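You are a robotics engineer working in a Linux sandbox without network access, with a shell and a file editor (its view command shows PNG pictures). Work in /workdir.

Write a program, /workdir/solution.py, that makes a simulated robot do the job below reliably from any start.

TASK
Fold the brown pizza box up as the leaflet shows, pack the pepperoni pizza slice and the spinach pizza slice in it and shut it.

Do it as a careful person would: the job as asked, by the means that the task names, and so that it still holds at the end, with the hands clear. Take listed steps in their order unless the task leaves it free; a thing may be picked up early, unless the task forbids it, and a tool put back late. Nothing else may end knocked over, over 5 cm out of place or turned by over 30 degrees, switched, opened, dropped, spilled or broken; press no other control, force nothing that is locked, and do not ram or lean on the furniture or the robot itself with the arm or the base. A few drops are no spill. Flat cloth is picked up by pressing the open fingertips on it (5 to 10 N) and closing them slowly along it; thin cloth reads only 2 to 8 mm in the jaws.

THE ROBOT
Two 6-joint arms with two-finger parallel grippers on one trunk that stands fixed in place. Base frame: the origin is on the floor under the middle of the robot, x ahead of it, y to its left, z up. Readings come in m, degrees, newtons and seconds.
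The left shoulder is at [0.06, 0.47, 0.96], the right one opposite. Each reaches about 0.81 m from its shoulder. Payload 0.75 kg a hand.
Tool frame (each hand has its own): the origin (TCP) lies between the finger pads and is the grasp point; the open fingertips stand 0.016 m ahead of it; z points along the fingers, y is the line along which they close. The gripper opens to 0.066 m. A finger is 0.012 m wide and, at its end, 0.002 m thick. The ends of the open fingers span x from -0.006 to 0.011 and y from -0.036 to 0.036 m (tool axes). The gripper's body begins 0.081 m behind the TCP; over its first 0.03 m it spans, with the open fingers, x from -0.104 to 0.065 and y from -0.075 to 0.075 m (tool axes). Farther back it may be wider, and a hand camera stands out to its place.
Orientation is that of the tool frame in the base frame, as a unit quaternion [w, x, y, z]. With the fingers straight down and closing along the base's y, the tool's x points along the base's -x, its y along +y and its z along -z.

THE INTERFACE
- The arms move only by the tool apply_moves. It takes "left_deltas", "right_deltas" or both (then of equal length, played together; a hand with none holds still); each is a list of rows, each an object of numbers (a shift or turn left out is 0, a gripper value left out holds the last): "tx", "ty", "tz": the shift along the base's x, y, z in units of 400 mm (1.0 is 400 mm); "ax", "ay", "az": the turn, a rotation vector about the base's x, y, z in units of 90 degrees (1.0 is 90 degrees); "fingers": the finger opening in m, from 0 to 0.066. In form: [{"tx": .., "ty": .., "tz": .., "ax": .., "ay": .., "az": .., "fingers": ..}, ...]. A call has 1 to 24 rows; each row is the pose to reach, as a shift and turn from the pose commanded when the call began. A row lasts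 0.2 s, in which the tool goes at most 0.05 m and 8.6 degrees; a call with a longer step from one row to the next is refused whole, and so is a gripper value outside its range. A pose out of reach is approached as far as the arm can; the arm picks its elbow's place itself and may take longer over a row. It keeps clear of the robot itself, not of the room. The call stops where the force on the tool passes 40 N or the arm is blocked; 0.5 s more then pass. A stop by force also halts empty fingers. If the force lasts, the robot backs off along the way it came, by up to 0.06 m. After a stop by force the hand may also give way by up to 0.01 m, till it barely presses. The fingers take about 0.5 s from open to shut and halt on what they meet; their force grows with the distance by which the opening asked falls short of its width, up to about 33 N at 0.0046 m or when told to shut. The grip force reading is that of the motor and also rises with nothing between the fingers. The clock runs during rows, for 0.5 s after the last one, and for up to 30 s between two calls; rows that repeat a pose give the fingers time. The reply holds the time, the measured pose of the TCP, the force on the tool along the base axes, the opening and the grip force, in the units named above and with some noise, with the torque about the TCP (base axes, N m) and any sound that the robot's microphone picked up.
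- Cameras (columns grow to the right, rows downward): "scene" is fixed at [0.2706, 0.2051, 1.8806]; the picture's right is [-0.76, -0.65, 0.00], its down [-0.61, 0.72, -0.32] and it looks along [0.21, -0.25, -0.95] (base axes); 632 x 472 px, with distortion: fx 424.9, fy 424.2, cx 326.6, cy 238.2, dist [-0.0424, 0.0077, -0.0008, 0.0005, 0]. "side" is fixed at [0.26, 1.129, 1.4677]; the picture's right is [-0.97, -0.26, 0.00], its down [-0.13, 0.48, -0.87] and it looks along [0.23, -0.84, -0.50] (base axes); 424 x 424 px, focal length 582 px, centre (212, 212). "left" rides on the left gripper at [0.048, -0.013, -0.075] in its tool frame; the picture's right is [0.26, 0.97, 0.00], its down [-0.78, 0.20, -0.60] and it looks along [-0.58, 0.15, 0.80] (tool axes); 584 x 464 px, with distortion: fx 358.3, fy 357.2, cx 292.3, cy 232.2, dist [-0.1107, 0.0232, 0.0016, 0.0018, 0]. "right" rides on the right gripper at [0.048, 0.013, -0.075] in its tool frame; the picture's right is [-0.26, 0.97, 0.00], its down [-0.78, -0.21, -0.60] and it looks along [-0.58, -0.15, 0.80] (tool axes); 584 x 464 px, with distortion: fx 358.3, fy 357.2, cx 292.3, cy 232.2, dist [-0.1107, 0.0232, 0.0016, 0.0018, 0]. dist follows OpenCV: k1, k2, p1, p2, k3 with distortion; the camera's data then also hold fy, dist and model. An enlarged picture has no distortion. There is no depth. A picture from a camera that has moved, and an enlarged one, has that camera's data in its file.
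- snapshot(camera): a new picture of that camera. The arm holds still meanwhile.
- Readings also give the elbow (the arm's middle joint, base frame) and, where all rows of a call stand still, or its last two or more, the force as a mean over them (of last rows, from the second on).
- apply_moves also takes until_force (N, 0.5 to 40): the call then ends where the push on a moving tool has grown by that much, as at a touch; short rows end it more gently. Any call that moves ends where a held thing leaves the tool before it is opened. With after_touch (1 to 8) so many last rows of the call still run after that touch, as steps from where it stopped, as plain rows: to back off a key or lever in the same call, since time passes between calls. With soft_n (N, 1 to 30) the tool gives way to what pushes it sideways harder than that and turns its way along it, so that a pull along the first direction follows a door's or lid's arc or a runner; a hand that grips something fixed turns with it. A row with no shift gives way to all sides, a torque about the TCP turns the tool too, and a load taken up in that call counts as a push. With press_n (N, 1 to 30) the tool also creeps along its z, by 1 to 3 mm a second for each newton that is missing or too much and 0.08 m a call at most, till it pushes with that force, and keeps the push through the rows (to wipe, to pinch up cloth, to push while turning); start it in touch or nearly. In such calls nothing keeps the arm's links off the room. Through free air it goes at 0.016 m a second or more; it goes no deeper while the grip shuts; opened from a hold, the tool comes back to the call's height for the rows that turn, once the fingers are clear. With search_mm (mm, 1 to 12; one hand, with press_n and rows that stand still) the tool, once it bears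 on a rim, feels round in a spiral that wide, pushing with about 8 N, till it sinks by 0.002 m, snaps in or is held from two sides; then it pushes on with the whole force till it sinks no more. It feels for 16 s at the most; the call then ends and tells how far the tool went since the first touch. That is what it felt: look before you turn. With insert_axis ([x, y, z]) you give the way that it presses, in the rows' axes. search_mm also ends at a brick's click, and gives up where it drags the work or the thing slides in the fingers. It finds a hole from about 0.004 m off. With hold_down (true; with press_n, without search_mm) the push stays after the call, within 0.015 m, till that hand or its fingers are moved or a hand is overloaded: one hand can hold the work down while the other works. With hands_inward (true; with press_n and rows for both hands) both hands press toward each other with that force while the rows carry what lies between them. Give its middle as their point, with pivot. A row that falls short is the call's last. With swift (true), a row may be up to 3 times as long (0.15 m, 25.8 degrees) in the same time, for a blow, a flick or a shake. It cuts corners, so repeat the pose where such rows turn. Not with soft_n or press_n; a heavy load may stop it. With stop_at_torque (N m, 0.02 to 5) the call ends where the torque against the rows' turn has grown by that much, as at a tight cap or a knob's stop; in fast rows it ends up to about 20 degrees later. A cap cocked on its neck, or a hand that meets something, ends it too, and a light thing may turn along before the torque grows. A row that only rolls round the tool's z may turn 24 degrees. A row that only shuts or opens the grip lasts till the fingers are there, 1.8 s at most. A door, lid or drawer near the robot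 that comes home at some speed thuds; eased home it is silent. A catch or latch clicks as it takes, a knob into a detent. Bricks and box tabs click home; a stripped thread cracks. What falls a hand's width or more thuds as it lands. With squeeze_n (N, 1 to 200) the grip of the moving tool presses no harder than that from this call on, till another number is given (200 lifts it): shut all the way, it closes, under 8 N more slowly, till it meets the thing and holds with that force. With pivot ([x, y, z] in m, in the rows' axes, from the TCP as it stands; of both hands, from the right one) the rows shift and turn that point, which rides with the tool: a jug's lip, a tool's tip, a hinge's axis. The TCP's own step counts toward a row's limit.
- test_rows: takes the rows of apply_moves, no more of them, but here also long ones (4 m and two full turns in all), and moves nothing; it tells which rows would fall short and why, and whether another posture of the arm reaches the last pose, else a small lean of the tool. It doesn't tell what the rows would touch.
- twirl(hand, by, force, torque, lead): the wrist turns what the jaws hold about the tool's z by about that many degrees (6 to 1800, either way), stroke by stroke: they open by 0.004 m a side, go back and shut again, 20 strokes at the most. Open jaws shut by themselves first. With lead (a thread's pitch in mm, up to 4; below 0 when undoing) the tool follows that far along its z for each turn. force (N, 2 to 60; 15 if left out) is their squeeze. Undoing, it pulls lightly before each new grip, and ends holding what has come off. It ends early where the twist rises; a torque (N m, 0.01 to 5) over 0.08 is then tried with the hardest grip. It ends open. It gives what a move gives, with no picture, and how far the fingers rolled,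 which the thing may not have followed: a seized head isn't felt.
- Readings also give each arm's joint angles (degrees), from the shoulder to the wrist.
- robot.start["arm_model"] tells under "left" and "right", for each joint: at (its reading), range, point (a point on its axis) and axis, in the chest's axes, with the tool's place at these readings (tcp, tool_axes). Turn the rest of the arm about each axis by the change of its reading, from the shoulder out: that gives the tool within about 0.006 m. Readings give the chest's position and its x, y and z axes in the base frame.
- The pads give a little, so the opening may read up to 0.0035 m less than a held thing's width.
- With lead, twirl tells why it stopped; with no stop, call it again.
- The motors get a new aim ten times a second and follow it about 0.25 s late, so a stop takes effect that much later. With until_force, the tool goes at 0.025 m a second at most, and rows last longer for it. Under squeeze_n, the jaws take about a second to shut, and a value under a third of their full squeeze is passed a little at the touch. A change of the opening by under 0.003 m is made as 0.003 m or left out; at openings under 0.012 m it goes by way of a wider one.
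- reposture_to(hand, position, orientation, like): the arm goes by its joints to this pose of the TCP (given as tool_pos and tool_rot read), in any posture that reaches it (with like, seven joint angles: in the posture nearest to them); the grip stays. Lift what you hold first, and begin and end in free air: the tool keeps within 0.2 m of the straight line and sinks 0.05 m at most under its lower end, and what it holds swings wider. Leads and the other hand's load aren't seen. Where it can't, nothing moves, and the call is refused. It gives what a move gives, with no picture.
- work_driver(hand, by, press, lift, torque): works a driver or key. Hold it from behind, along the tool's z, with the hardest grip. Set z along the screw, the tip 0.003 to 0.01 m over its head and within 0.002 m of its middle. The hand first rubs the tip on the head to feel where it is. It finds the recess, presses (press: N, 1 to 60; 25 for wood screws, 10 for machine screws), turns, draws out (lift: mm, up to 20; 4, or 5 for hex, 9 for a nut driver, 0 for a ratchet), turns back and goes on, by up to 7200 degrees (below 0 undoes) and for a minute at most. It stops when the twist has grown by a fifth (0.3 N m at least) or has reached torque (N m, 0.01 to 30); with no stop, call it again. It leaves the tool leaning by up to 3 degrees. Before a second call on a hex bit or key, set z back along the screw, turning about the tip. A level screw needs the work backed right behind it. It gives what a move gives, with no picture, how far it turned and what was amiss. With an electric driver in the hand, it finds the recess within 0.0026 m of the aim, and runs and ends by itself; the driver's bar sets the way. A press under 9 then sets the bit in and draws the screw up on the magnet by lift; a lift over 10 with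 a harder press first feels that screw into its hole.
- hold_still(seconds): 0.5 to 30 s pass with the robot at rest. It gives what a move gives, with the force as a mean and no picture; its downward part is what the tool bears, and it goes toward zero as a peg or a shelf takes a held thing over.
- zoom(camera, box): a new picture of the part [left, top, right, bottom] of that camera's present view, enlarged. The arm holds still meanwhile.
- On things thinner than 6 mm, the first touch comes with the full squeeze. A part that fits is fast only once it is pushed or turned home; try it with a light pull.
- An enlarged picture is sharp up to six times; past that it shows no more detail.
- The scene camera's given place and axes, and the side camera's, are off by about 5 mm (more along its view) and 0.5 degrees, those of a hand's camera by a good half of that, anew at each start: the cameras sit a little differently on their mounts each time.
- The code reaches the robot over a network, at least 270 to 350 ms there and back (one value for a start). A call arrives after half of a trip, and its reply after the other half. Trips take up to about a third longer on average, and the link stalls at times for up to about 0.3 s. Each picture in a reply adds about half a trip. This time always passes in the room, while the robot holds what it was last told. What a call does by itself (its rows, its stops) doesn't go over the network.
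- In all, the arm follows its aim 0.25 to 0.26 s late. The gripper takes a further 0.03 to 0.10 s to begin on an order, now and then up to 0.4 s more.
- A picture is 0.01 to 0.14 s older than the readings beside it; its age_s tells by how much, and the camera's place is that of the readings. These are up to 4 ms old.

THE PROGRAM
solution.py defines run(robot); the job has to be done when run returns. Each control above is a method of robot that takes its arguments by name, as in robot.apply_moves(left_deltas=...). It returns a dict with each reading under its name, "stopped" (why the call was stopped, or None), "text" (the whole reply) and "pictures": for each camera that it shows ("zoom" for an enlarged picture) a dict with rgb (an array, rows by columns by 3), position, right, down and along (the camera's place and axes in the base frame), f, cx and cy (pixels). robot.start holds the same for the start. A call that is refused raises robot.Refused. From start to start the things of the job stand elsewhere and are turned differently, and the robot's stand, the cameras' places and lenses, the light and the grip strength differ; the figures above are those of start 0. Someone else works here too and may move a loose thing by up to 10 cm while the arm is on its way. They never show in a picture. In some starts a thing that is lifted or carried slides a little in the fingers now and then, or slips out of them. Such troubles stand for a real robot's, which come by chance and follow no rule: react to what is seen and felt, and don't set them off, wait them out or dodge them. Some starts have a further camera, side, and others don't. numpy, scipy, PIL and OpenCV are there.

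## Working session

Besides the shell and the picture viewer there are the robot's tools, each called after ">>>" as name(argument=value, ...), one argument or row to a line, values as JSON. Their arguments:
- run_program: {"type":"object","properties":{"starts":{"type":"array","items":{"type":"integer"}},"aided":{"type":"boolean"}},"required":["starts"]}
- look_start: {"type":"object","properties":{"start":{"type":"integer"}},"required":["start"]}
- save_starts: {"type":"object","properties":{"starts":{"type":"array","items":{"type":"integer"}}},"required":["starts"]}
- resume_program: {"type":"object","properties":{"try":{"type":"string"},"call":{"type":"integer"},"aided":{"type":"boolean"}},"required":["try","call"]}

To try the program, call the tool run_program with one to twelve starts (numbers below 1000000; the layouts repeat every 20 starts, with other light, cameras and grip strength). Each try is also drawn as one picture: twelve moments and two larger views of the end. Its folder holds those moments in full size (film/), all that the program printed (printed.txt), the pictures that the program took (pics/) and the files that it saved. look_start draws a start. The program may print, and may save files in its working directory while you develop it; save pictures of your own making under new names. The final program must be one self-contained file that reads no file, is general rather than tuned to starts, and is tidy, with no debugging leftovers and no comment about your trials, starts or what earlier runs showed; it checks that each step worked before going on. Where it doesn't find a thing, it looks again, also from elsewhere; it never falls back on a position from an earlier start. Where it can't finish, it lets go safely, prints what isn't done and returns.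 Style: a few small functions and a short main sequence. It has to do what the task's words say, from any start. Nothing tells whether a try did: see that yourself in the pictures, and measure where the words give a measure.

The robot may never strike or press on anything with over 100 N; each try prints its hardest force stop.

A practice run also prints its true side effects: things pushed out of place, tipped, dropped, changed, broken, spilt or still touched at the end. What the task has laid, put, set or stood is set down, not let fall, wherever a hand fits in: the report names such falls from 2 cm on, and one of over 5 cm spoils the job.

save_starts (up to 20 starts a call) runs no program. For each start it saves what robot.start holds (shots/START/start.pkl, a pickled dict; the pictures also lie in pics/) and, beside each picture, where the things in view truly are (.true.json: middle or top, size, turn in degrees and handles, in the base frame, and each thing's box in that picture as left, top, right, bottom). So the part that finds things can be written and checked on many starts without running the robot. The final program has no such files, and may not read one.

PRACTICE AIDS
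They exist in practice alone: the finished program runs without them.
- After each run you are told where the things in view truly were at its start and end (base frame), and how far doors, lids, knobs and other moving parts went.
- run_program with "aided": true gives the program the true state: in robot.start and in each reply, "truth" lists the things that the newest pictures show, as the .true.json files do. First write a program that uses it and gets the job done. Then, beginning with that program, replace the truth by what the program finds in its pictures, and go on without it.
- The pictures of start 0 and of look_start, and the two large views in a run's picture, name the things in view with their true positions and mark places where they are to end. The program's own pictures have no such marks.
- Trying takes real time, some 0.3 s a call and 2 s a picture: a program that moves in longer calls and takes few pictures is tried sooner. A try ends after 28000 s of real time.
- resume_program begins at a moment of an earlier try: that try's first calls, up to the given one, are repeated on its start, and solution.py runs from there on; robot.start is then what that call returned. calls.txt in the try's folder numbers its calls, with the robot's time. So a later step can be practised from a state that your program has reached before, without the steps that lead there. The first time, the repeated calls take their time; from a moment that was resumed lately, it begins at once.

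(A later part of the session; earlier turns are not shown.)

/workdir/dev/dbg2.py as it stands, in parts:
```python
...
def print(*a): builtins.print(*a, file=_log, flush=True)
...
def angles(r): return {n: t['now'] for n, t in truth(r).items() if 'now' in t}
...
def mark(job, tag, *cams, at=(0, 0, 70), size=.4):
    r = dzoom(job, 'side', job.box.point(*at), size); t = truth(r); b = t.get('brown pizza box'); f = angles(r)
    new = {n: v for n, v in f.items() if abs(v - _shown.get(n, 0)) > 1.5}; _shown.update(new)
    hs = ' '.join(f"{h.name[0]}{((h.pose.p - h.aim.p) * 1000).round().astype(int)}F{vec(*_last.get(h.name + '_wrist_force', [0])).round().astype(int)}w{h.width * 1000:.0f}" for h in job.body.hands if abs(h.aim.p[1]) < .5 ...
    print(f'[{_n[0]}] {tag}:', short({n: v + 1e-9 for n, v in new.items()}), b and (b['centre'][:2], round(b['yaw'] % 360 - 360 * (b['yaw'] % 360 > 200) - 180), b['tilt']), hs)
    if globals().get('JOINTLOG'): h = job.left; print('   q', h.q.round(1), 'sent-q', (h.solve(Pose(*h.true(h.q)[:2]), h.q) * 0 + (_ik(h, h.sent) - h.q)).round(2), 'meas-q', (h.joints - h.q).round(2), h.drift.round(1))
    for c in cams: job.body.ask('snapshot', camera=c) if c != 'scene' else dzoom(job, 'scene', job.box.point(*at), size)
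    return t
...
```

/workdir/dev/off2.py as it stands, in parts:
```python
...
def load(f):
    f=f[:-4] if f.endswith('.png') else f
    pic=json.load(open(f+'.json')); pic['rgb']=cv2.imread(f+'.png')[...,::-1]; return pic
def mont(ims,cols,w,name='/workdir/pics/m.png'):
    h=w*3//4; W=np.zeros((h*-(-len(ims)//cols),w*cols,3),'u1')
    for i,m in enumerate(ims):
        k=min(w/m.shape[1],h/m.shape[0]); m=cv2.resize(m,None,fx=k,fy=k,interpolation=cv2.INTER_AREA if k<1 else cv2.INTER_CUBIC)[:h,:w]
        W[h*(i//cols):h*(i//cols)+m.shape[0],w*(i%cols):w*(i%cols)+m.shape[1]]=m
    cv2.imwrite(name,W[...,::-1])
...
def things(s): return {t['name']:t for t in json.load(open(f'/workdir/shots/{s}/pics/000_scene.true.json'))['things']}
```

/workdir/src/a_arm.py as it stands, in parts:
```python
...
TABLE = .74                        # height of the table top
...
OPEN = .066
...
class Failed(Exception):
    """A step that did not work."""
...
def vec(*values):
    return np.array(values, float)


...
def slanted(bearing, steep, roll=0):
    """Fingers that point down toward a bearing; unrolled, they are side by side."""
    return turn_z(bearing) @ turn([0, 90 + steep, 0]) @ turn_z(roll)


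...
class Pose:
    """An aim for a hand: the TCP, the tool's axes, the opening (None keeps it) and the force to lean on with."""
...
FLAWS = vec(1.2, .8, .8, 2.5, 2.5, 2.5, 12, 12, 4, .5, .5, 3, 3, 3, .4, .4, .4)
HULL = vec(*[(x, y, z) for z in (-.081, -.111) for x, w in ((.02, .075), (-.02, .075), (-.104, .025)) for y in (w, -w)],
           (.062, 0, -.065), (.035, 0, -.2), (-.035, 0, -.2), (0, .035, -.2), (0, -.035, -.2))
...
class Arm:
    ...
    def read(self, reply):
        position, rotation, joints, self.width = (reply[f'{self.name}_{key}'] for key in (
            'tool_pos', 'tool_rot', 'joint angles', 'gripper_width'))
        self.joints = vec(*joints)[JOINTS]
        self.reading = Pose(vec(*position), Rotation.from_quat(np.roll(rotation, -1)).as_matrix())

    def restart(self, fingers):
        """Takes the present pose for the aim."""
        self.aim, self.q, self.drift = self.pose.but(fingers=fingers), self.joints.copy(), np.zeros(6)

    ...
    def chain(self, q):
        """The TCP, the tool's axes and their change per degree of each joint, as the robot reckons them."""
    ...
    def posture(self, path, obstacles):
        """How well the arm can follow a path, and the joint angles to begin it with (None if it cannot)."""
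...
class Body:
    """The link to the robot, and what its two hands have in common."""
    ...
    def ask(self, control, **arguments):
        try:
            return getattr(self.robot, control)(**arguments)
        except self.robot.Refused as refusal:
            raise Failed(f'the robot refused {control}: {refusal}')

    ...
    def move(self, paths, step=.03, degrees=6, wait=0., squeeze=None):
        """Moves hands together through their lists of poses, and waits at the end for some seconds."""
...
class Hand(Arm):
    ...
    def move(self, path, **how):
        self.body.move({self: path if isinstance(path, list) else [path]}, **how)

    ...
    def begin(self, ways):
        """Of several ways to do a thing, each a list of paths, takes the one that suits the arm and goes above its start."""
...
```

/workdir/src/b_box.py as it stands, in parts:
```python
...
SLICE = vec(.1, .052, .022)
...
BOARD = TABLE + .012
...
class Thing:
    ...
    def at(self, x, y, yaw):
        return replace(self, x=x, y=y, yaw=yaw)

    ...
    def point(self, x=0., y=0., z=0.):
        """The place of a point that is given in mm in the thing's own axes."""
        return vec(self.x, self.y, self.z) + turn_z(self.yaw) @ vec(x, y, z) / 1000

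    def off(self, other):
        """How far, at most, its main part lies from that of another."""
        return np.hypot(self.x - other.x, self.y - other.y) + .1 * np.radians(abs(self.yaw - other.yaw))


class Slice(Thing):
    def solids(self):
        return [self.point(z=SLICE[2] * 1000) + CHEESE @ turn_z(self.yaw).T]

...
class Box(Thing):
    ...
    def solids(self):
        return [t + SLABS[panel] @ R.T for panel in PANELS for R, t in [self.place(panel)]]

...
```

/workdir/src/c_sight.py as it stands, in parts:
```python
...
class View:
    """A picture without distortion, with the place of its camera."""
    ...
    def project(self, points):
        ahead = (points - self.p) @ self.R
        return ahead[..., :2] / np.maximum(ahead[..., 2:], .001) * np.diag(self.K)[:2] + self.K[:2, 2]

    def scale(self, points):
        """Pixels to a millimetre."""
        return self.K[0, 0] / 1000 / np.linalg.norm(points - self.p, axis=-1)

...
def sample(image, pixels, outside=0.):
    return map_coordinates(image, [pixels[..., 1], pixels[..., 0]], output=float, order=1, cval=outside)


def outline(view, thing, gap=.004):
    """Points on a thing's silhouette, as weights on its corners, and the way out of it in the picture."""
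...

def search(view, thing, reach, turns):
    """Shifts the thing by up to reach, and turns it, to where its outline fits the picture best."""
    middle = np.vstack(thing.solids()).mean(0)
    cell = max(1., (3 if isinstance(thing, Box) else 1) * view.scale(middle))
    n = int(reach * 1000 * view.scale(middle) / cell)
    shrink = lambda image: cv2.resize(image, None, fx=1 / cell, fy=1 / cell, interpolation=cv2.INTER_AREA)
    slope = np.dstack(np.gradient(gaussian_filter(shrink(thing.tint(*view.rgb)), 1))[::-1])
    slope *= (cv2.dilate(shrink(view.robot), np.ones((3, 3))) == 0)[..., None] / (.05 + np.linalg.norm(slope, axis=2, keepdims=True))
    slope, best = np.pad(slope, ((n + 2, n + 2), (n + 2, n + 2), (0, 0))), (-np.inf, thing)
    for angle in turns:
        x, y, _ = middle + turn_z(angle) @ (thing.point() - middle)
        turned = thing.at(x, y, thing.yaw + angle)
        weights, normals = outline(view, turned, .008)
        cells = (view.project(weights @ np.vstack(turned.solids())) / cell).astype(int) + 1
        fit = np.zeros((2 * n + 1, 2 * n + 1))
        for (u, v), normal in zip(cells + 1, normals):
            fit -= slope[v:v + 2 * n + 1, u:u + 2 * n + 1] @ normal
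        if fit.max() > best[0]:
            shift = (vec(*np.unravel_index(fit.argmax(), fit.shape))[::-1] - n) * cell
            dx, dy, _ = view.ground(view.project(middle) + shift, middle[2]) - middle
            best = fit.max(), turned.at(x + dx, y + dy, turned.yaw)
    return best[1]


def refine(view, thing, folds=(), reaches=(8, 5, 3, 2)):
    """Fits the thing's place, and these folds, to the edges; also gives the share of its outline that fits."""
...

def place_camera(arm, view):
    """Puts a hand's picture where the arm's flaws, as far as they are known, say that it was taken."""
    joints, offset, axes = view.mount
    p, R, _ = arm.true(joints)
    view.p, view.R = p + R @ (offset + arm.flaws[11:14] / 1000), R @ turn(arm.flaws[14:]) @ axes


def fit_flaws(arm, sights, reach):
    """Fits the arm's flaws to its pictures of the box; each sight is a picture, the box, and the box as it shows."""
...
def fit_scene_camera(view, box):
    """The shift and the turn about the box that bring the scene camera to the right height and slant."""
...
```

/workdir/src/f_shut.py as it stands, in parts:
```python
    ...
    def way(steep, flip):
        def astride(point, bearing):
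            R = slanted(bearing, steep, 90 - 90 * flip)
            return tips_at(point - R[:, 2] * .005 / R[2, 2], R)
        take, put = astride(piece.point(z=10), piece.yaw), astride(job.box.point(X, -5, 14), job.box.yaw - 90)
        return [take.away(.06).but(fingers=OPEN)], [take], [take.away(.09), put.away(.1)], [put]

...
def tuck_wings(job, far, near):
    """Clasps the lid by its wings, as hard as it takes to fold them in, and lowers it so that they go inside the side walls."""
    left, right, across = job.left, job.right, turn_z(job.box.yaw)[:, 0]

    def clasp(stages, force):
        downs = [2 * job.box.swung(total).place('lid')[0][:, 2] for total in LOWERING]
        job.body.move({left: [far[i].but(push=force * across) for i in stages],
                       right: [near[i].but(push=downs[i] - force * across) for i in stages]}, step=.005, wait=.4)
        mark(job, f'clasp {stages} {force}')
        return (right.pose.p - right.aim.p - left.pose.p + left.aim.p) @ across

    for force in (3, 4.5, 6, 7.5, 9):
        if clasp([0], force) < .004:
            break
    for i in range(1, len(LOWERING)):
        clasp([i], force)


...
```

View /workdir/pics/m.png

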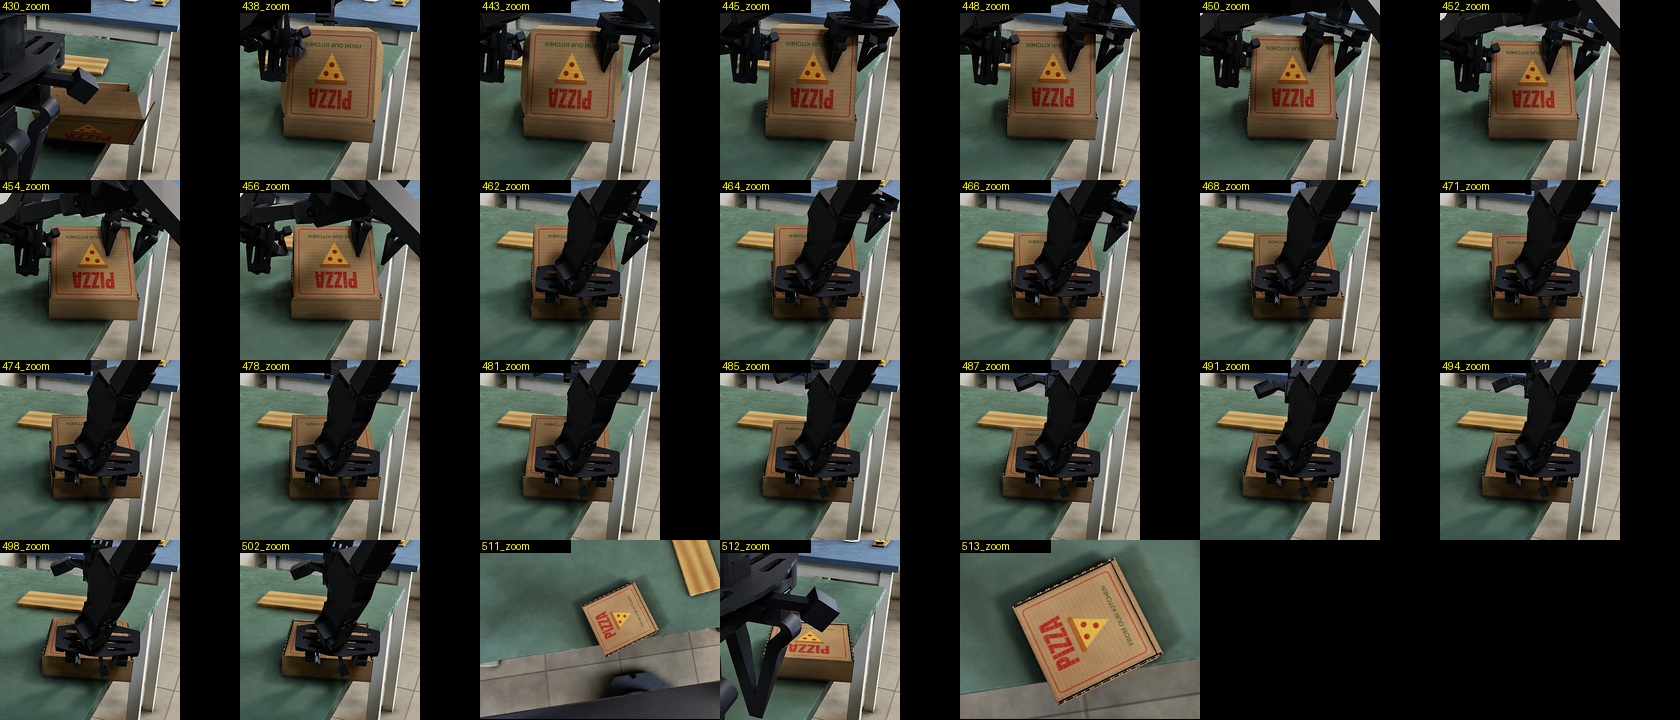

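```bash
cd /workdir; sed -i 's/for force in (3, 4.5, 6, 7.5, 9)/for force in (4, 5.5, 7, 8.5)/' src/f_shut.py
cat dev/an16.py dev/e28.py dev/an18.py dev/off2.py; ls dev shots
```

```text
exec(open('/workdir/dev/off2.py').read())
def hview(arm,r):
    v=View(r['pic']); p,R,_=arm.chain(r['joints']); v.mount=r['joints'],R.T@(v.p-p),R.T@v.R; place_camera(arm,v); return v
def cal(arm,rs,box):
    arm.flaws=np.zeros(17); sights=[]
    for r in rs:
        v=hview(arm,r); shown=box
        if len(sights)<2: shown=refine(v,search(v,box,.06,range(-9,10,3)),reaches=(16,12))[0]
        fit_flaws(arm,sights+[(v,box,shown)],12); sights.append((v,box,box))
        for reach in (8,4): sh=fit_flaws(arm,sights,reach)
    sh=fit_flaws(arm,sights,2); return sights,sh
for d in sys.argv[1:]:
    D=pickle.load(open(f'/workdir/runs/{d}/cal.pkl','rb')); F=pickle.load(open(f'/workdir/pics/fit_{d}.pkl','rb')); true=Box(*F['c'][:2],angle_of(F['B'])[2])
    v=View(D['scene']); box,sh=refine(v,search(v,true,.05,range(-4,5,2))); p0=v.p; p,Q=fit_scene_camera(v,box); print(d,sh,(p-p0)*1000,angle_of(Q),refine(v,box)[1],(box.point()-true.point())*1000,box.yaw-true.yaw)
    for h in ('right','left'):
        arm=Arm(h,D['start']); rs=[r for r in D['data'] if r['hand']==h and not r['board']]; t0=time.time()
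        rs.sort(key=lambda r: r['pic']['along'][2]); rs=rs[:18]
        S,sh=cal(arm,rs,true); ref=arm.flaws.copy(); print(h,ref.round(1),vec(*sh).round(2),round(time.time()-t0))
        res=np.concatenate([misses(v,b.solids(),edges(v,b,2)) for v,b,_ in S]); print('  res mean',res.mean().round(2),'sd',res.std().round(2))
        pickle.dump(ref,open(f'/workdir/pics/flaws_{d}_{h}.pkl','wb'))
        rng=np.random.default_rng(0); qs=[]
        while len(qs)<30:
            ps=Pose(vec(rng.uniform(.3,.5),rng.uniform(-.15,.1) if h=='right' else rng.uniform(.05,.35),.79),slanted(rng.uniform(0,360),rng.uniform(40,90),rng.uniform(0,360))); q=arm.posture([ps],[])[1]
            if q is not None: qs.append(q)
        def tips(f): arm.flaws=f; return vec(*[p+R[:,2]*TIP for q in qs for p,R,_ in [arm.true(q)]])
        for n in (5,8):
            out=[]
            for k in range(3):
                ix=np.sort(np.r_[rng.integers(4),4+rng.permutation(14)[:n-1]]); cal(arm,[rs[i] for i in ix],true); E=np.linalg.norm(tips(arm.flaws)-tips(ref),axis=1)*1000; out.append(f'{E.mean():.1f}/{E.max():.1f}')
            print('  ',n,out)
def run(robot):
    b=Bot(robot); box=Box(); t=truth(robot.start); box.c,B=boxframe(t); box.yaw=angle_of(B)[2]
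    rng=np.random.default_rng(1); data=[]; P=box.c+P0@B.T
    sl=[A(v['centre']) for n,v in t.items() if 'slice' in n]
    for hand in ('right','left'):
        k=1 if hand=='left' else -1; arm=b.arms[hand]; n=0
        cam=A([.048,-k*.013,-.075]); along=unit([-.58,k*.15,.8]); right=unit([k*.26,.97,0]); down=np.cross(along,right)
        while n<(30 if hand=='right' else 26):
            board=hand=='right' and n>=22
            z=tilt(rng.uniform(0,360),rng.uniform(35,90)); R=frame(z,np.cross(z,rng.normal(size=3)))
            p=A([rng.uniform(.25,.7),rng.uniform(-.45,0) if board else rng.uniform(-.25,.5),rng.uniform(.84,.96)])
            d=((A(sl) if board else P)-p-R@cam)@R@np.c_[right,down,along]; u=d[:,:2]/d[:,2:]; vis=(d[:,2]>.05)&(d[:,2]<.4)&(abs(u[:,0])<.7)&(u[:,1]>-.55)&(u[:,1]<(.1 if board else .3))
            if vis.mean()<(.9 if board else .35) or (p+HULL@R.T)[:,2].min()<.83 or (p+HULL@R.T)[:,0].max()>.68: continue
            path=[(p+.02*rng.normal(size=3)*[1,1,0]+.04*UP,R,.066),(p,R,.066)]
            score,q=arm.posture(path)
            if score<1: continue
            try: begin(b,hand,path); b.move(**{hand:path})
            except robot.Refused as e: print('refused',e); continue
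            pic=b.snap(hand); n+=1
            data.append(dict(hand=hand,pic=pic,joints=arm.joints.copy(),raw=arm.raw,play=arm.play.copy(),q=arm.q.copy(),force=arm.force,torque=arm.torque,board=board))
        park(b,hand)
    b.zoom('scene',box.point(0,-85),.75); scene=b.reply['pictures']['zoom']
    pickle.dump(dict(data=data,truth=t,start={k:v for k,v in robot.start.items() if k!='pictures'},scene=scene),open('cal.pkl','wb'))
exec(open('/workdir/dev/off2.py').read())
ims=[]
for s in range(20):
    v=View(load(f'shots/{s}/pics/000_scene')); T=things(s); b=T['brown pizza box']; true=Box(*b['centre'][:2],b['yaw']%360-180)
    fit_scene_camera(v,refine(v,search(v,true,.03,range(-4,5,2)))[0]); box=refine(v,search(v,true,.03,range(-4,5,2)))[0]
    v.p=v.p+true.point()-box.point()
    xs=np.arange(.25,.8,.002); ys=np.arange(-.55,.6,.002); G=np.stack(np.meshgrid(xs,ys,indexing='ij')+[np.full((len(xs),len(ys)),TABLE)],-1) if 0 else np.dstack([*np.meshgrid(xs,ys,indexing='ij'),np.full((len(xs),len(ys)),TABLE)])
    U=v.project(G); im=np.dstack([sample(c,U) for c in v.rgb])-8; g=sample(v.green,U)
    m=cv2.erode((g>.25).astype('u1'),np.ones((9,1)),anchor=(0,0)); e=xs[m.argmax(0)]
    print(s,[round(float(np.median(e[(ys>a)&(ys<a+.1)])),3) for a in np.arange(-.45,.55,.1)],[ (t['centre'][:2],t['yaw']) for n,t in T.items() if 'slice' in n],[n for n in T if 'box' not in n and 'slice' not in n])
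    im=np.ascontiguousarray(np.clip(im,0,255).astype('u1'))
    for x in (.35,.45,.7): im[int((x-.25)/.002)]=(255,0,255)
    im[:,int((-.15+.55)/.002)]=(255,0,255); ims.append(np.ascontiguousarray(im[::-1,::-1]))
W=np.vstack([np.hstack(ims[i:i+4]) for i in range(0,20,4)]); cv2.imwrite('pics/m.png',cv2.resize(W,None,fx=.75,fy=.75,interpolation=cv2.INTER_AREA)[...,::-1])
import os,sys,glob,json,pickle,time
for _f in ('a_arm','b_box','c_sight'): exec(compile(open(f'/workdir/src/{_f}.py').read(),_f,'exec'))
np.set_printoptions(precision=3,suppress=True,linewidth=200)
def load(f):
    f=f[:-4] if f.endswith('.png') else f
    pic=json.load(open(f+'.json')); pic['rgb']=cv2.imread(f+'.png')[...,::-1]; return pic
def mont(ims,cols,w,name='/workdir/pics/m.png'):
    h=w*3//4; W=np.zeros((h*-(-len(ims)//cols),w*cols,3),'u1')
    for i,m in enumerate(ims):
        k=min(w/m.shape[1],h/m.shape[0]); m=cv2.resize(m,None,fx=k,fy=k,interpolation=cv2.INTER_AREA if k<1 else cv2.INTER_CUBIC)[:h,:w]
        W[h*(i//cols):h*(i//cols)+m.shape[0],w*(i%cols):w*(i%cols)+m.shape[1]]=m
    cv2.imwrite(name,W[...,::-1])
def draw(v,thing,text=''):
    im=np.ascontiguousarray(np.clip(np.moveaxis(v.rgb,0,2)-8,0,255).astype('u1')); im[v.robot>0,2]=110
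    w,n=outline(v,thing)
    for p in v.project(w@np.vstack(thing.solids())): cv2.circle(im,tuple(np.round(p*4).astype(int)),5,(255,0,255),-1,shift=2)
    cv2.putText(im,text,(5,36),0,1.2,(255,255,0),2); return im
def things(s): return {t['name']:t for t in json.load(open(f'/workdir/shots/{s}/pics/000_scene.true.json'))['things']}
dev:
an1.py
an10.py
an11.py
an12.py
an13.py
an14.py
an15.py
an16.py
an17.py
an18.py
an19.py
an2.py
an3.py
an4.py
an5.py
an6.py
an7.py
an8.py
an9.py
box.py
dbg.py
dbg2.py
e1.py
e10.py
e11.py
e12.py
e13.py
e14.py
e15.py
e16.py
e17.py
e18.py
e19.py
e2.py
e20.py
e21.py
e22.py
e23.py
e24.py
e25.py
e26.py
e27.py
e28.py
e29.py
e3.py
e30.py
e31.py
e32.py
e33.py
e4.py
e5.py
e6.py
e7.py
e8.py
e9.py
flat.py
job.py
l.sh
lib.py
lib1.py
mk.sh
mk2.sh
mock.py
mock2.py
mont.py
off.py
off2.py
s12.py

shots:
0
1
10
11
12
13
14
15
16
17
18
19
2
3
4
5
6
7
8
9
```

```bash
cd /workdir; cat dev/an15.py dev/an17.py | cut -c1-260; python3 - <<'E'
exec(open('/workdir/dev/off2.py').read())
ims=[load(f'shots/{s}/pics/000_scene')['rgb'][...,::-1][...,::-1] for s in range(20)]
mont([np.ascontiguousarray(i) for i in ims],5,340)
E
```

```text
exec(open('/workdir/dev/off2.py').read())
tiles=[]
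for s in range(20):
    st=pickle.load(open(f'/workdir/shots/{s}/start.pkl','rb')); v=View(st['pictures']['scene']); t=things(s)['brown pizza box']; t0=time.time()
    box=search(v,Box(.5,.2,0),.25,range(-60,61,4)); box=search(v,box,.03,range(-4,5)); box,sh=refine(v,box)
    print(s,vec(box.x-t['centre'][0],box.y-t['centre'][1])*1000,round((box.yaw-t['yaw'])%360-180,1),round(sh,2),round(time.time()-t0,1)); tiles.append(draw(v,box,str(s)))
mont(tiles,5,320)
exec(open('/workdir/dev/an16.py').read().split('for d in sys')[0])
tiles=[]; ALL=[]
for d in ('049_start12','050_start3','050_start9'):
    D=pickle.load(open(f'/workdir/runs/{d}/cal.pkl','rb')); F=pickle.load(open(f'/workdir/pics/fit_{d}.pkl','rb')); true=Box(*F['c'][:2],angle_of(F['B'])[2])
    for h in ('right','left'):
        arm=Arm(h,D['start']); arm.flaws=pickle.load(open(f'/workdir/pics/flaws_{d}_{h}.pkl','rb')); rs=[r for r in D['data'] if r['hand']==h and not r['board']]; rs.sort(key=lambda r: r['pic']['along'][2]); R=[]
        for i,r in enumerate(rs[:18]):
            v=hview(arm,r); f=edges(v,true,2.5); m=misses(v,true.solids(),f); P=f[0]@np.vstack(true.solids()); g=sample(v.green,f[2]+f[1]*6)
            R.append(np.c_[m,P[:,2]<.7415,g>.2,m*v.scale(P)])
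            if d[-1]=='9' and h=='left' and i<4:
                im=draw(v,Box(0,9,0)) if 0 else np.ascontiguousarray(np.clip(np.moveaxis(v.rgb,0,2)-8,0,255).astype('u1')); im[v.robot>0,2]=110
                for p,e in zip(f[2],m): cv2.circle(im,tuple(p.round().astype(int)),2,(255,0,0) if e>.7 else (0,0,255) if e<-.7 else (0,255,0),-1)
                tiles.append(im)
        R=np.vstack(R); print(d,h,[(f'{k.sum()} {np.median(R[k,0]):.2f} {1.48*np.median(abs(R[k,0]-np.median(R[k,0]))):.2f}') for lo in (0,1) for gr in (1,0) for k in [(R[:,1]==lo)&(R[:,2]==gr)]])
mont(tiles,2,584)
```

View /workdir/pics/m.png

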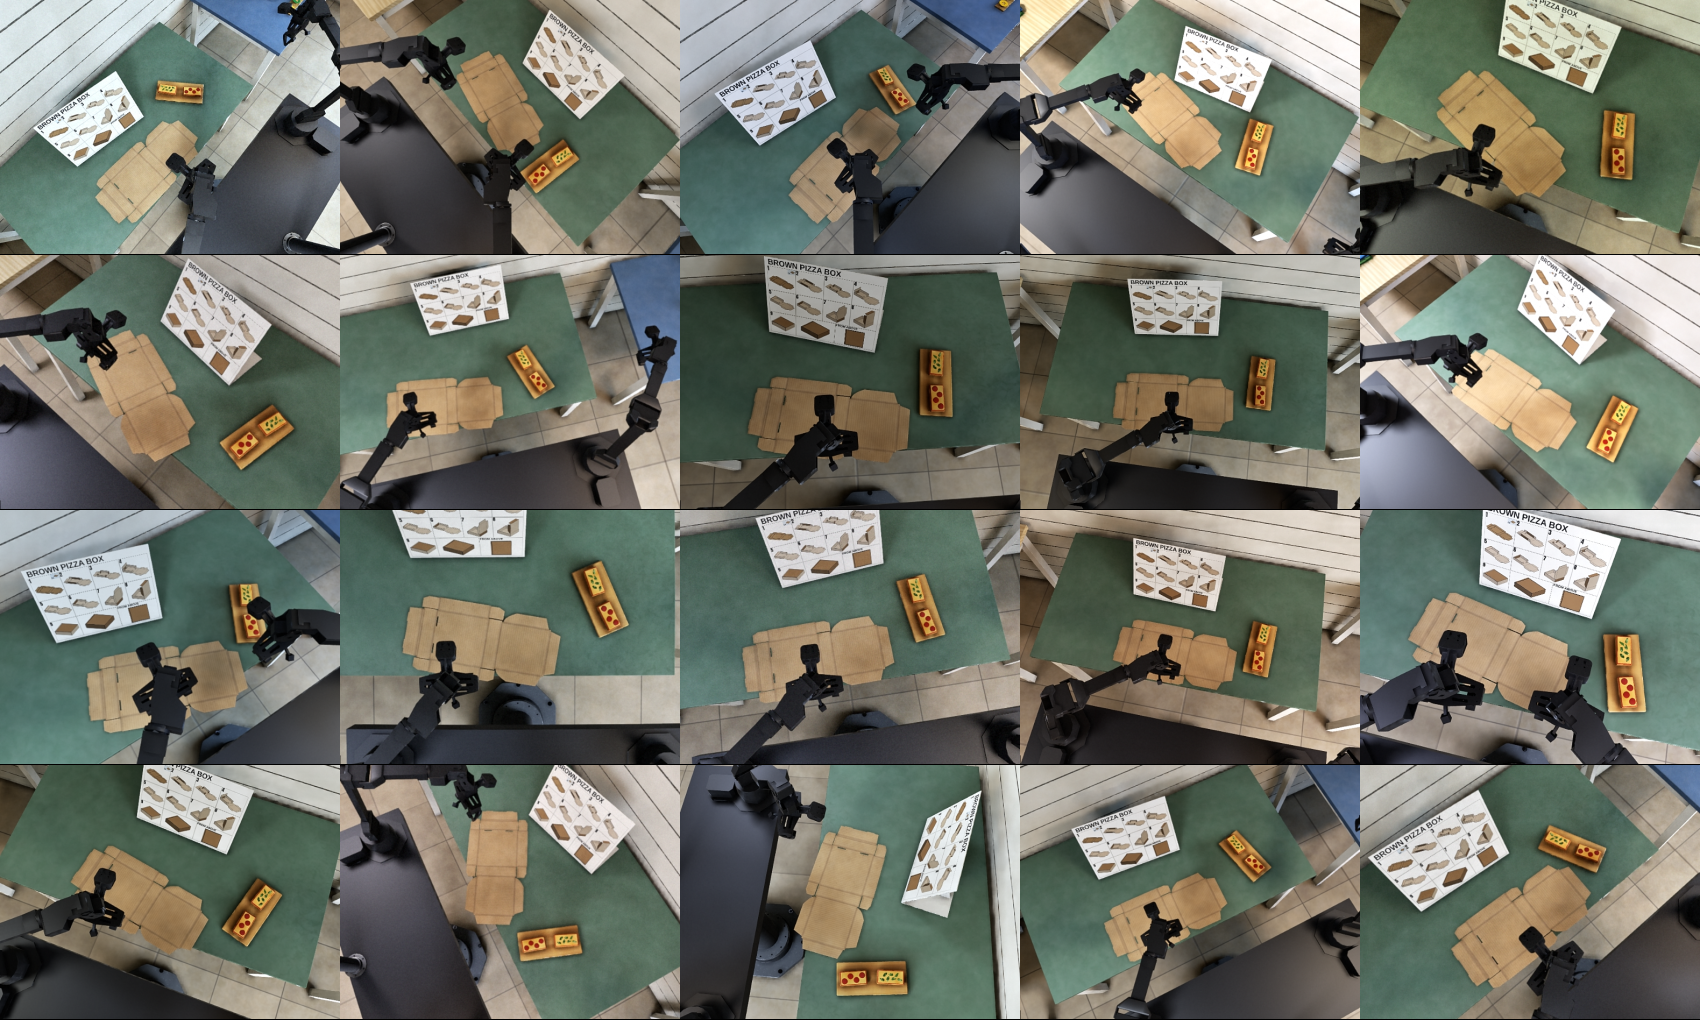

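```bash
cd /workdir; cat > src/d_job.py <<'E'


def topping(view, piece):
    """What lies on a slice, by its colours."""
    spots = vec(*[piece.point(x, y, SLICE[2] * 1000) for x in range(-38, 39, 2) for y in range(-16, 17, 2)])
    r, g, _ = (sample(channel, view.project(spots), 1) for channel in view.rgb)
    return 'spinach' if (g > r).mean() > .05 else 'pepperoni' if (r > 2 * g).mean() > .15 else None


class Job:
    """What the robot knows of the work, and how it looks at it."""

    def __init__(self, robot):
        self.body = Body(robot)
        self.left, self.right = self.body.hands
        self.scene, self.scene_turn = View(robot.start['pictures']['scene']), np.eye(3)
        self.box = self.edge = None

    def overhead(self, point, size):
        """An enlarged picture of the scene camera, which shows this many metres round a point."""
        whole = vec(*self.scene.robot.shape[::-1])
        half = whole * min(500 * size * self.scene.scale(point) / whole[1], .5)
        middle = np.clip(self.scene.project(point), half, whole - half)
        reply = self.body.ask('zoom', camera='scene', box=np.r_[middle - half, middle + half].astype(int).tolist())
        view = View(reply['pictures']['zoom'])
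        view.p, view.R = self.scene.p, self.scene_turn @ view.R
        return view

    def look(self, *folds):
        """Finds where the box is now, and how far these panels are folded; if need be, with the hands out of the way."""
        for size, reach in ((.66, .04), (.9, .15), (1.2, .3)):
            view = self.overhead(middle_of(self.box), size)
            box, share = locate(view, self.box, folds, reach)
            if share > .55:
                self.box = box
                return box
            if not any(hand.busy for hand in self.body.hands):
                self.park()
        raise Failed('the box is not to be seen')

    def confirm(self):
        """Makes sure, with the hand close by, that the box still lies where it was seen."""
        box = self.box
        if self.look().off(box) > .005:
            raise Failed('the box has been moved')

    def park(self):
        for hand in self.body.hands:
            hand.park()

    def through(self, hand):
        """A picture of a hand's camera."""
        return mounted(hand, View(self.body.ask('snapshot', camera=hand.name)['pictures'][hand.name]))


def vantages(job, hand, count):
    """Poses of many kinds from which the hand's camera sees a good part of the blank's outline."""
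    random, view, corners = np.random.default_rng(0), job.through(hand), np.vstack(job.box.solids())
    _, offset, axes = view.mount
    for _ in range(20000):
        place, attitude = np.split(random.uniform((.25, -.25, TABLE + .1, 0, 35, 0), (.6, .5, TABLE + .22, 360, 90, 360)), 2)
        pose = Pose(place, slanted(*attitude), OPEN)
        view.p, view.R, body = pose.p + pose.R @ offset, pose.R @ axes, pose.p + HULL @ pose.R.T
        u, v = view.project(corners).T / vec(*view.robot.shape[::-1])[:, None]
        seen = (abs(u - .5) < .43) & (abs(v - .4) < .33) & (view.scale(corners) > .85)
        if count and seen.mean() > .35 and body[:, 2].min() > TABLE + .09 and body[:, 0].max() < .66 and \
                hand.posture([pose], job.body.obstacles)[0] > .9:
            count -= 1
            yield pose


def calibrate(job, hand):
    """Learns how far the arm's readings are off, from its camera's pictures of the flat blank."""
    job.park()
    box, views, hand.flaws = job.look(), [], 0 * FLAWS
    hand.restart(hand.aim.fingers)
    for pose in vantages(job, hand, 10):
        hand.begin([[[pose]]])
        hand.move(pose, wait=.4)
        views.append(job.through(hand))
    hand.park()
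    job.confirm()
    sights = []
    for view in sorted(views, key=lambda view: view.R[2, 2]):
        place_camera(hand, view)
        shown = refine(view, search(view, box, .06, range(-9, 10, 3)), reaches=(16, 12))[0] if len(sights) < 2 else box
        fit_flaws(hand, sights + [(view, box, shown)], 12)
        sights.append((view, box, box))
        for reach in (8, 4):
            fit_flaws(hand, sights, reach)
    shares = fit_flaws(hand, sights, 2)
    hand.restart(hand.aim.fingers); mark(job, f'{hand.name} {hand.flaws.round(1)} {vec(*shares).round(2)}')
    if np.median(shares) < .5:
        raise Failed(f'the pictures of the {hand.name} hand do not agree')


def survey(job):
    """Finds the blank, brings the scene camera and both arms to agree on it, and finds the table's near edge."""
    job.park()
    whole = job.overhead(vec(.5, 0, TABLE), 2)
    job.box = search(whole, Box(.5, .1, 0), .35, range(-60, 61, 4))
    view = job.overhead(middle_of(job.look()), .66)
    job.scene.p, change = fit_scene_camera(view, job.box)
    job.scene_turn = change @ job.scene_turn
    for hand in job.body.hands:
        attempt(job, calibrate, hand)
    shift = np.r_[(job.left.flaws + job.right.flaws)[6:8] / 2, 0]
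    job.scene.p, job.box = job.scene.p - shift / 1000, job.box.at(*(job.box.point() - shift / 1000)[:2], job.box.yaw)
    for hand in job.body.hands:
        hand.flaws[6:9] -= shift
        hand.restart(hand.aim.fingers)
    whole.p, whole.R = job.scene.p, change @ whole.R
    xs = np.arange(.2, .6, .001)
    top = sample(whole.green, whole.project(vec(*[[(x, y, TABLE) for y in np.arange(-.4, .55, .01)] for x in xs]))) > .25
    starts = cv2.erode(top.astype('u1'), np.ones((18, 1)), anchor=(0, 0))
    job.edge = np.percentile(xs[starts.argmax(0)][starts.any(0)], 25)
E
python3 - <<'E'
s=open('/workdir/src/c_sight.py').read()
s=s.replace('''def search(view, thing, reach, turns):
    """Shifts the thing by up to reach, and turns it, to where its outline fits the picture best."""
    middle = np.vstack(thing.solids()).mean(0)
''','''def middle_of(thing):
    corners = np.vstack(thing.solids())
    return (corners.min(0) + corners.max(0)) / 2


def search(view, thing, reach, turns):
    """Shifts the thing by up to reach, and turns it, to where its outline fits the picture best."""
    middle = middle_of(thing)
''')
s=s.replace('''def place_camera(arm, view):''','''def locate(view, thing, folds, reach):
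    """The better of two fits: from where the thing should be, and from where a search within reach puts it."""
    turns = np.linspace(-250, 250, 1 + 2 * round(reach * 60)) * reach
    reaches = (24, 16, 8, 5, 3, 2) if folds else (8, 5, 3, 2)
    return max((refine(view, start, folds, reaches) for start in (thing, search(view, thing, reach, turns))), key=lambda fit: fit[1])


def mounted(arm, view):
    """Ties a hand's picture to the arm's joint angles."""
    p, R, _ = arm.chain(arm.joints)
    view.mount = arm.joints, R.T @ (view.p - p), R.T @ view.R
    place_camera(arm, view)
    return view


def place_camera(arm, view):''')
open('/workdir/src/c_sight.py','w').write(s)
E
cat > dev/an20.py <<'E'
exec(open('/workdir/dev/off2.py').read())
exec(open('/workdir/src/d_job.py').read())
tiles=[]
for s in range(20):
    v=View(load(f'shots/{s}/pics/000_scene')); T=things(s); t0=time.time(); out=[]; found=[]
    for k in range(3):
        p=search(v,Slice(.55,-.25,0,BOARD),.3,range(-90,90,5)); p,sh=refine(v,p,reaches=(4,3,2)); found.append(p)
        n,t=min(((n,t) for n,t in T.items() if 'slice' in n),key=lambda o:np.hypot(o[1]['centre'][0]-p.x,o[1]['centre'][1]-p.y))
        out.append(f"{topping(v,p)}/{n[:3]} {(vec(p.x,p.y)-t['centre'][:2]).round(3)*1000} {(p.yaw-t['yaw'])%180-90:.0f} {sh:.2f}")
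        cv2.fillConvexPoly(v.robot,v.project(p.solids()[0]).round().astype('i4'),1)
    print(s,out,round(time.time()-t0,1))
E
python3 dev/an20.py
```

```text
0 ['spinach/spi [-5.  9.] 2 0.57', 'spinach/pep [  9. -18.] 39 0.25', 'pepperoni/pep [-4. 10.] 1 0.56'] 0.6
1 ['None/spi [9. 5.] -0 0.91', 'pepperoni/pep [9. 4.] 0 0.80', 'spinach/spi [82. 17.] -87 0.14'] 0.8
2 ['None/spi [-3.  5.] -0 0.49', 'pepperoni/pep [-4.  5.] 0 0.54', 'None/pep [-3. 59.] -1 0.03'] 0.7
3 ['None/spi [ -4. -11.] 1 0.93', 'pepperoni/pep [ -2. -11.] -1 0.86', 'spinach/pep [-28.  39.] -4 0.14'] 0.8
4 ['spinach/spi [ -3. -18.] -0 0.93', 'pepperoni/pep [ -3. -17.] -0 0.83', 'pepperoni/pep [ -5. -15.] 1 0.17'] 1.2
5 ['spinach/spi [-11.  -3.] -0 0.88', 'pepperoni/pep [-9. -3.] -0 0.86', 'spinach/pep [-19.  49.] 6 0.04'] 1.4
6 ['None/spi [18. -7.] -0 0.93', 'pepperoni/pep [18. -8.] 1 0.74', 'spinach/pep [-13.  39.] -3 0.15'] 0.5
7 ['pepperoni/pep [-1.  3.] -1 0.84', 'spinach/spi [1. 3.] 1 0.93', 'spinach/pep [-10.  58.] 4 0.25'] 0.8
8 ['None/spi [-6.  8.] 0 0.91', 'pepperoni/pep [-6. 10.] -1 0.74', 'spinach/pep [-14.  65.] -6 0.11'] 0.5
9 ['spinach/spi [ 2. -1.] 1 0.87', 'pepperoni/pep [ 1. -1.] -1 0.86', 'spinach/pep [-18.  48.] -0 0.08'] 0.7
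10 ['spinach/spi [-8.  2.] -1 0.46', 'spinach/pep [14. -9.] 0 0.39', 'spinach/pep [-39. -10.] 89 0.50'] 0.7
11 ['spinach/spi [  7. -16.] 1 0.80', 'pepperoni/pep [  7. -17.] 0 0.71', 'spinach/pep [-17.  31.] 1 0.16'] 0.8
12 ['spinach/spi [  1. -11.] 0 0.88', 'pepperoni/pep [  1. -10.] 0 0.77', 'None/pep [-10.  41.] 2 0.09'] 0.8
13 ['None/spi [-16.   1.] 1 0.93', 'pepperoni/pep [-14.   2.] -1 0.80', 'None/pep [-24.  53.] 3 0.06'] 0.5
14 ['spinach/spi [1. 5.] -0 0.91', 'pepperoni/pep [2. 4.] 0 0.90', 'None/pep [-19.  50.] -0 0.06'] 1.0
15 ['spinach/spi [ 6. -6.] 0 0.84', 'pepperoni/pep [ 6. -6.] -0 0.81', 'spinach/pep [11. 48.] 6 0.06'] 0.7
16 ['spinach/spi [-1. 11.] 0 0.86', 'pepperoni/pep [-0. 10.] 1 0.72', 'spinach/spi [69. -6.] -87 0.14'] 0.6
17 ['spinach/spi [-4. -7.] -0 0.93', 'pepperoni/pep [-3. -5.] -1 0.83', 'spinach/pep [-16.  42.] 1 0.02'] 0.8
18 ['None/spi [5. 1.] -0 0.93', 'pepperoni/pep [5. 0.] -1 0.74', 'None/pep [-4. 55.] 4 0.16'] 0.4
19 ['None/spi [ 1. 13.] -0 0.87', 'pepperoni/pep [ 1. 15.] -0 0.70', 'None/pep [-28.  61.] 1 0.25'] 0.7
```

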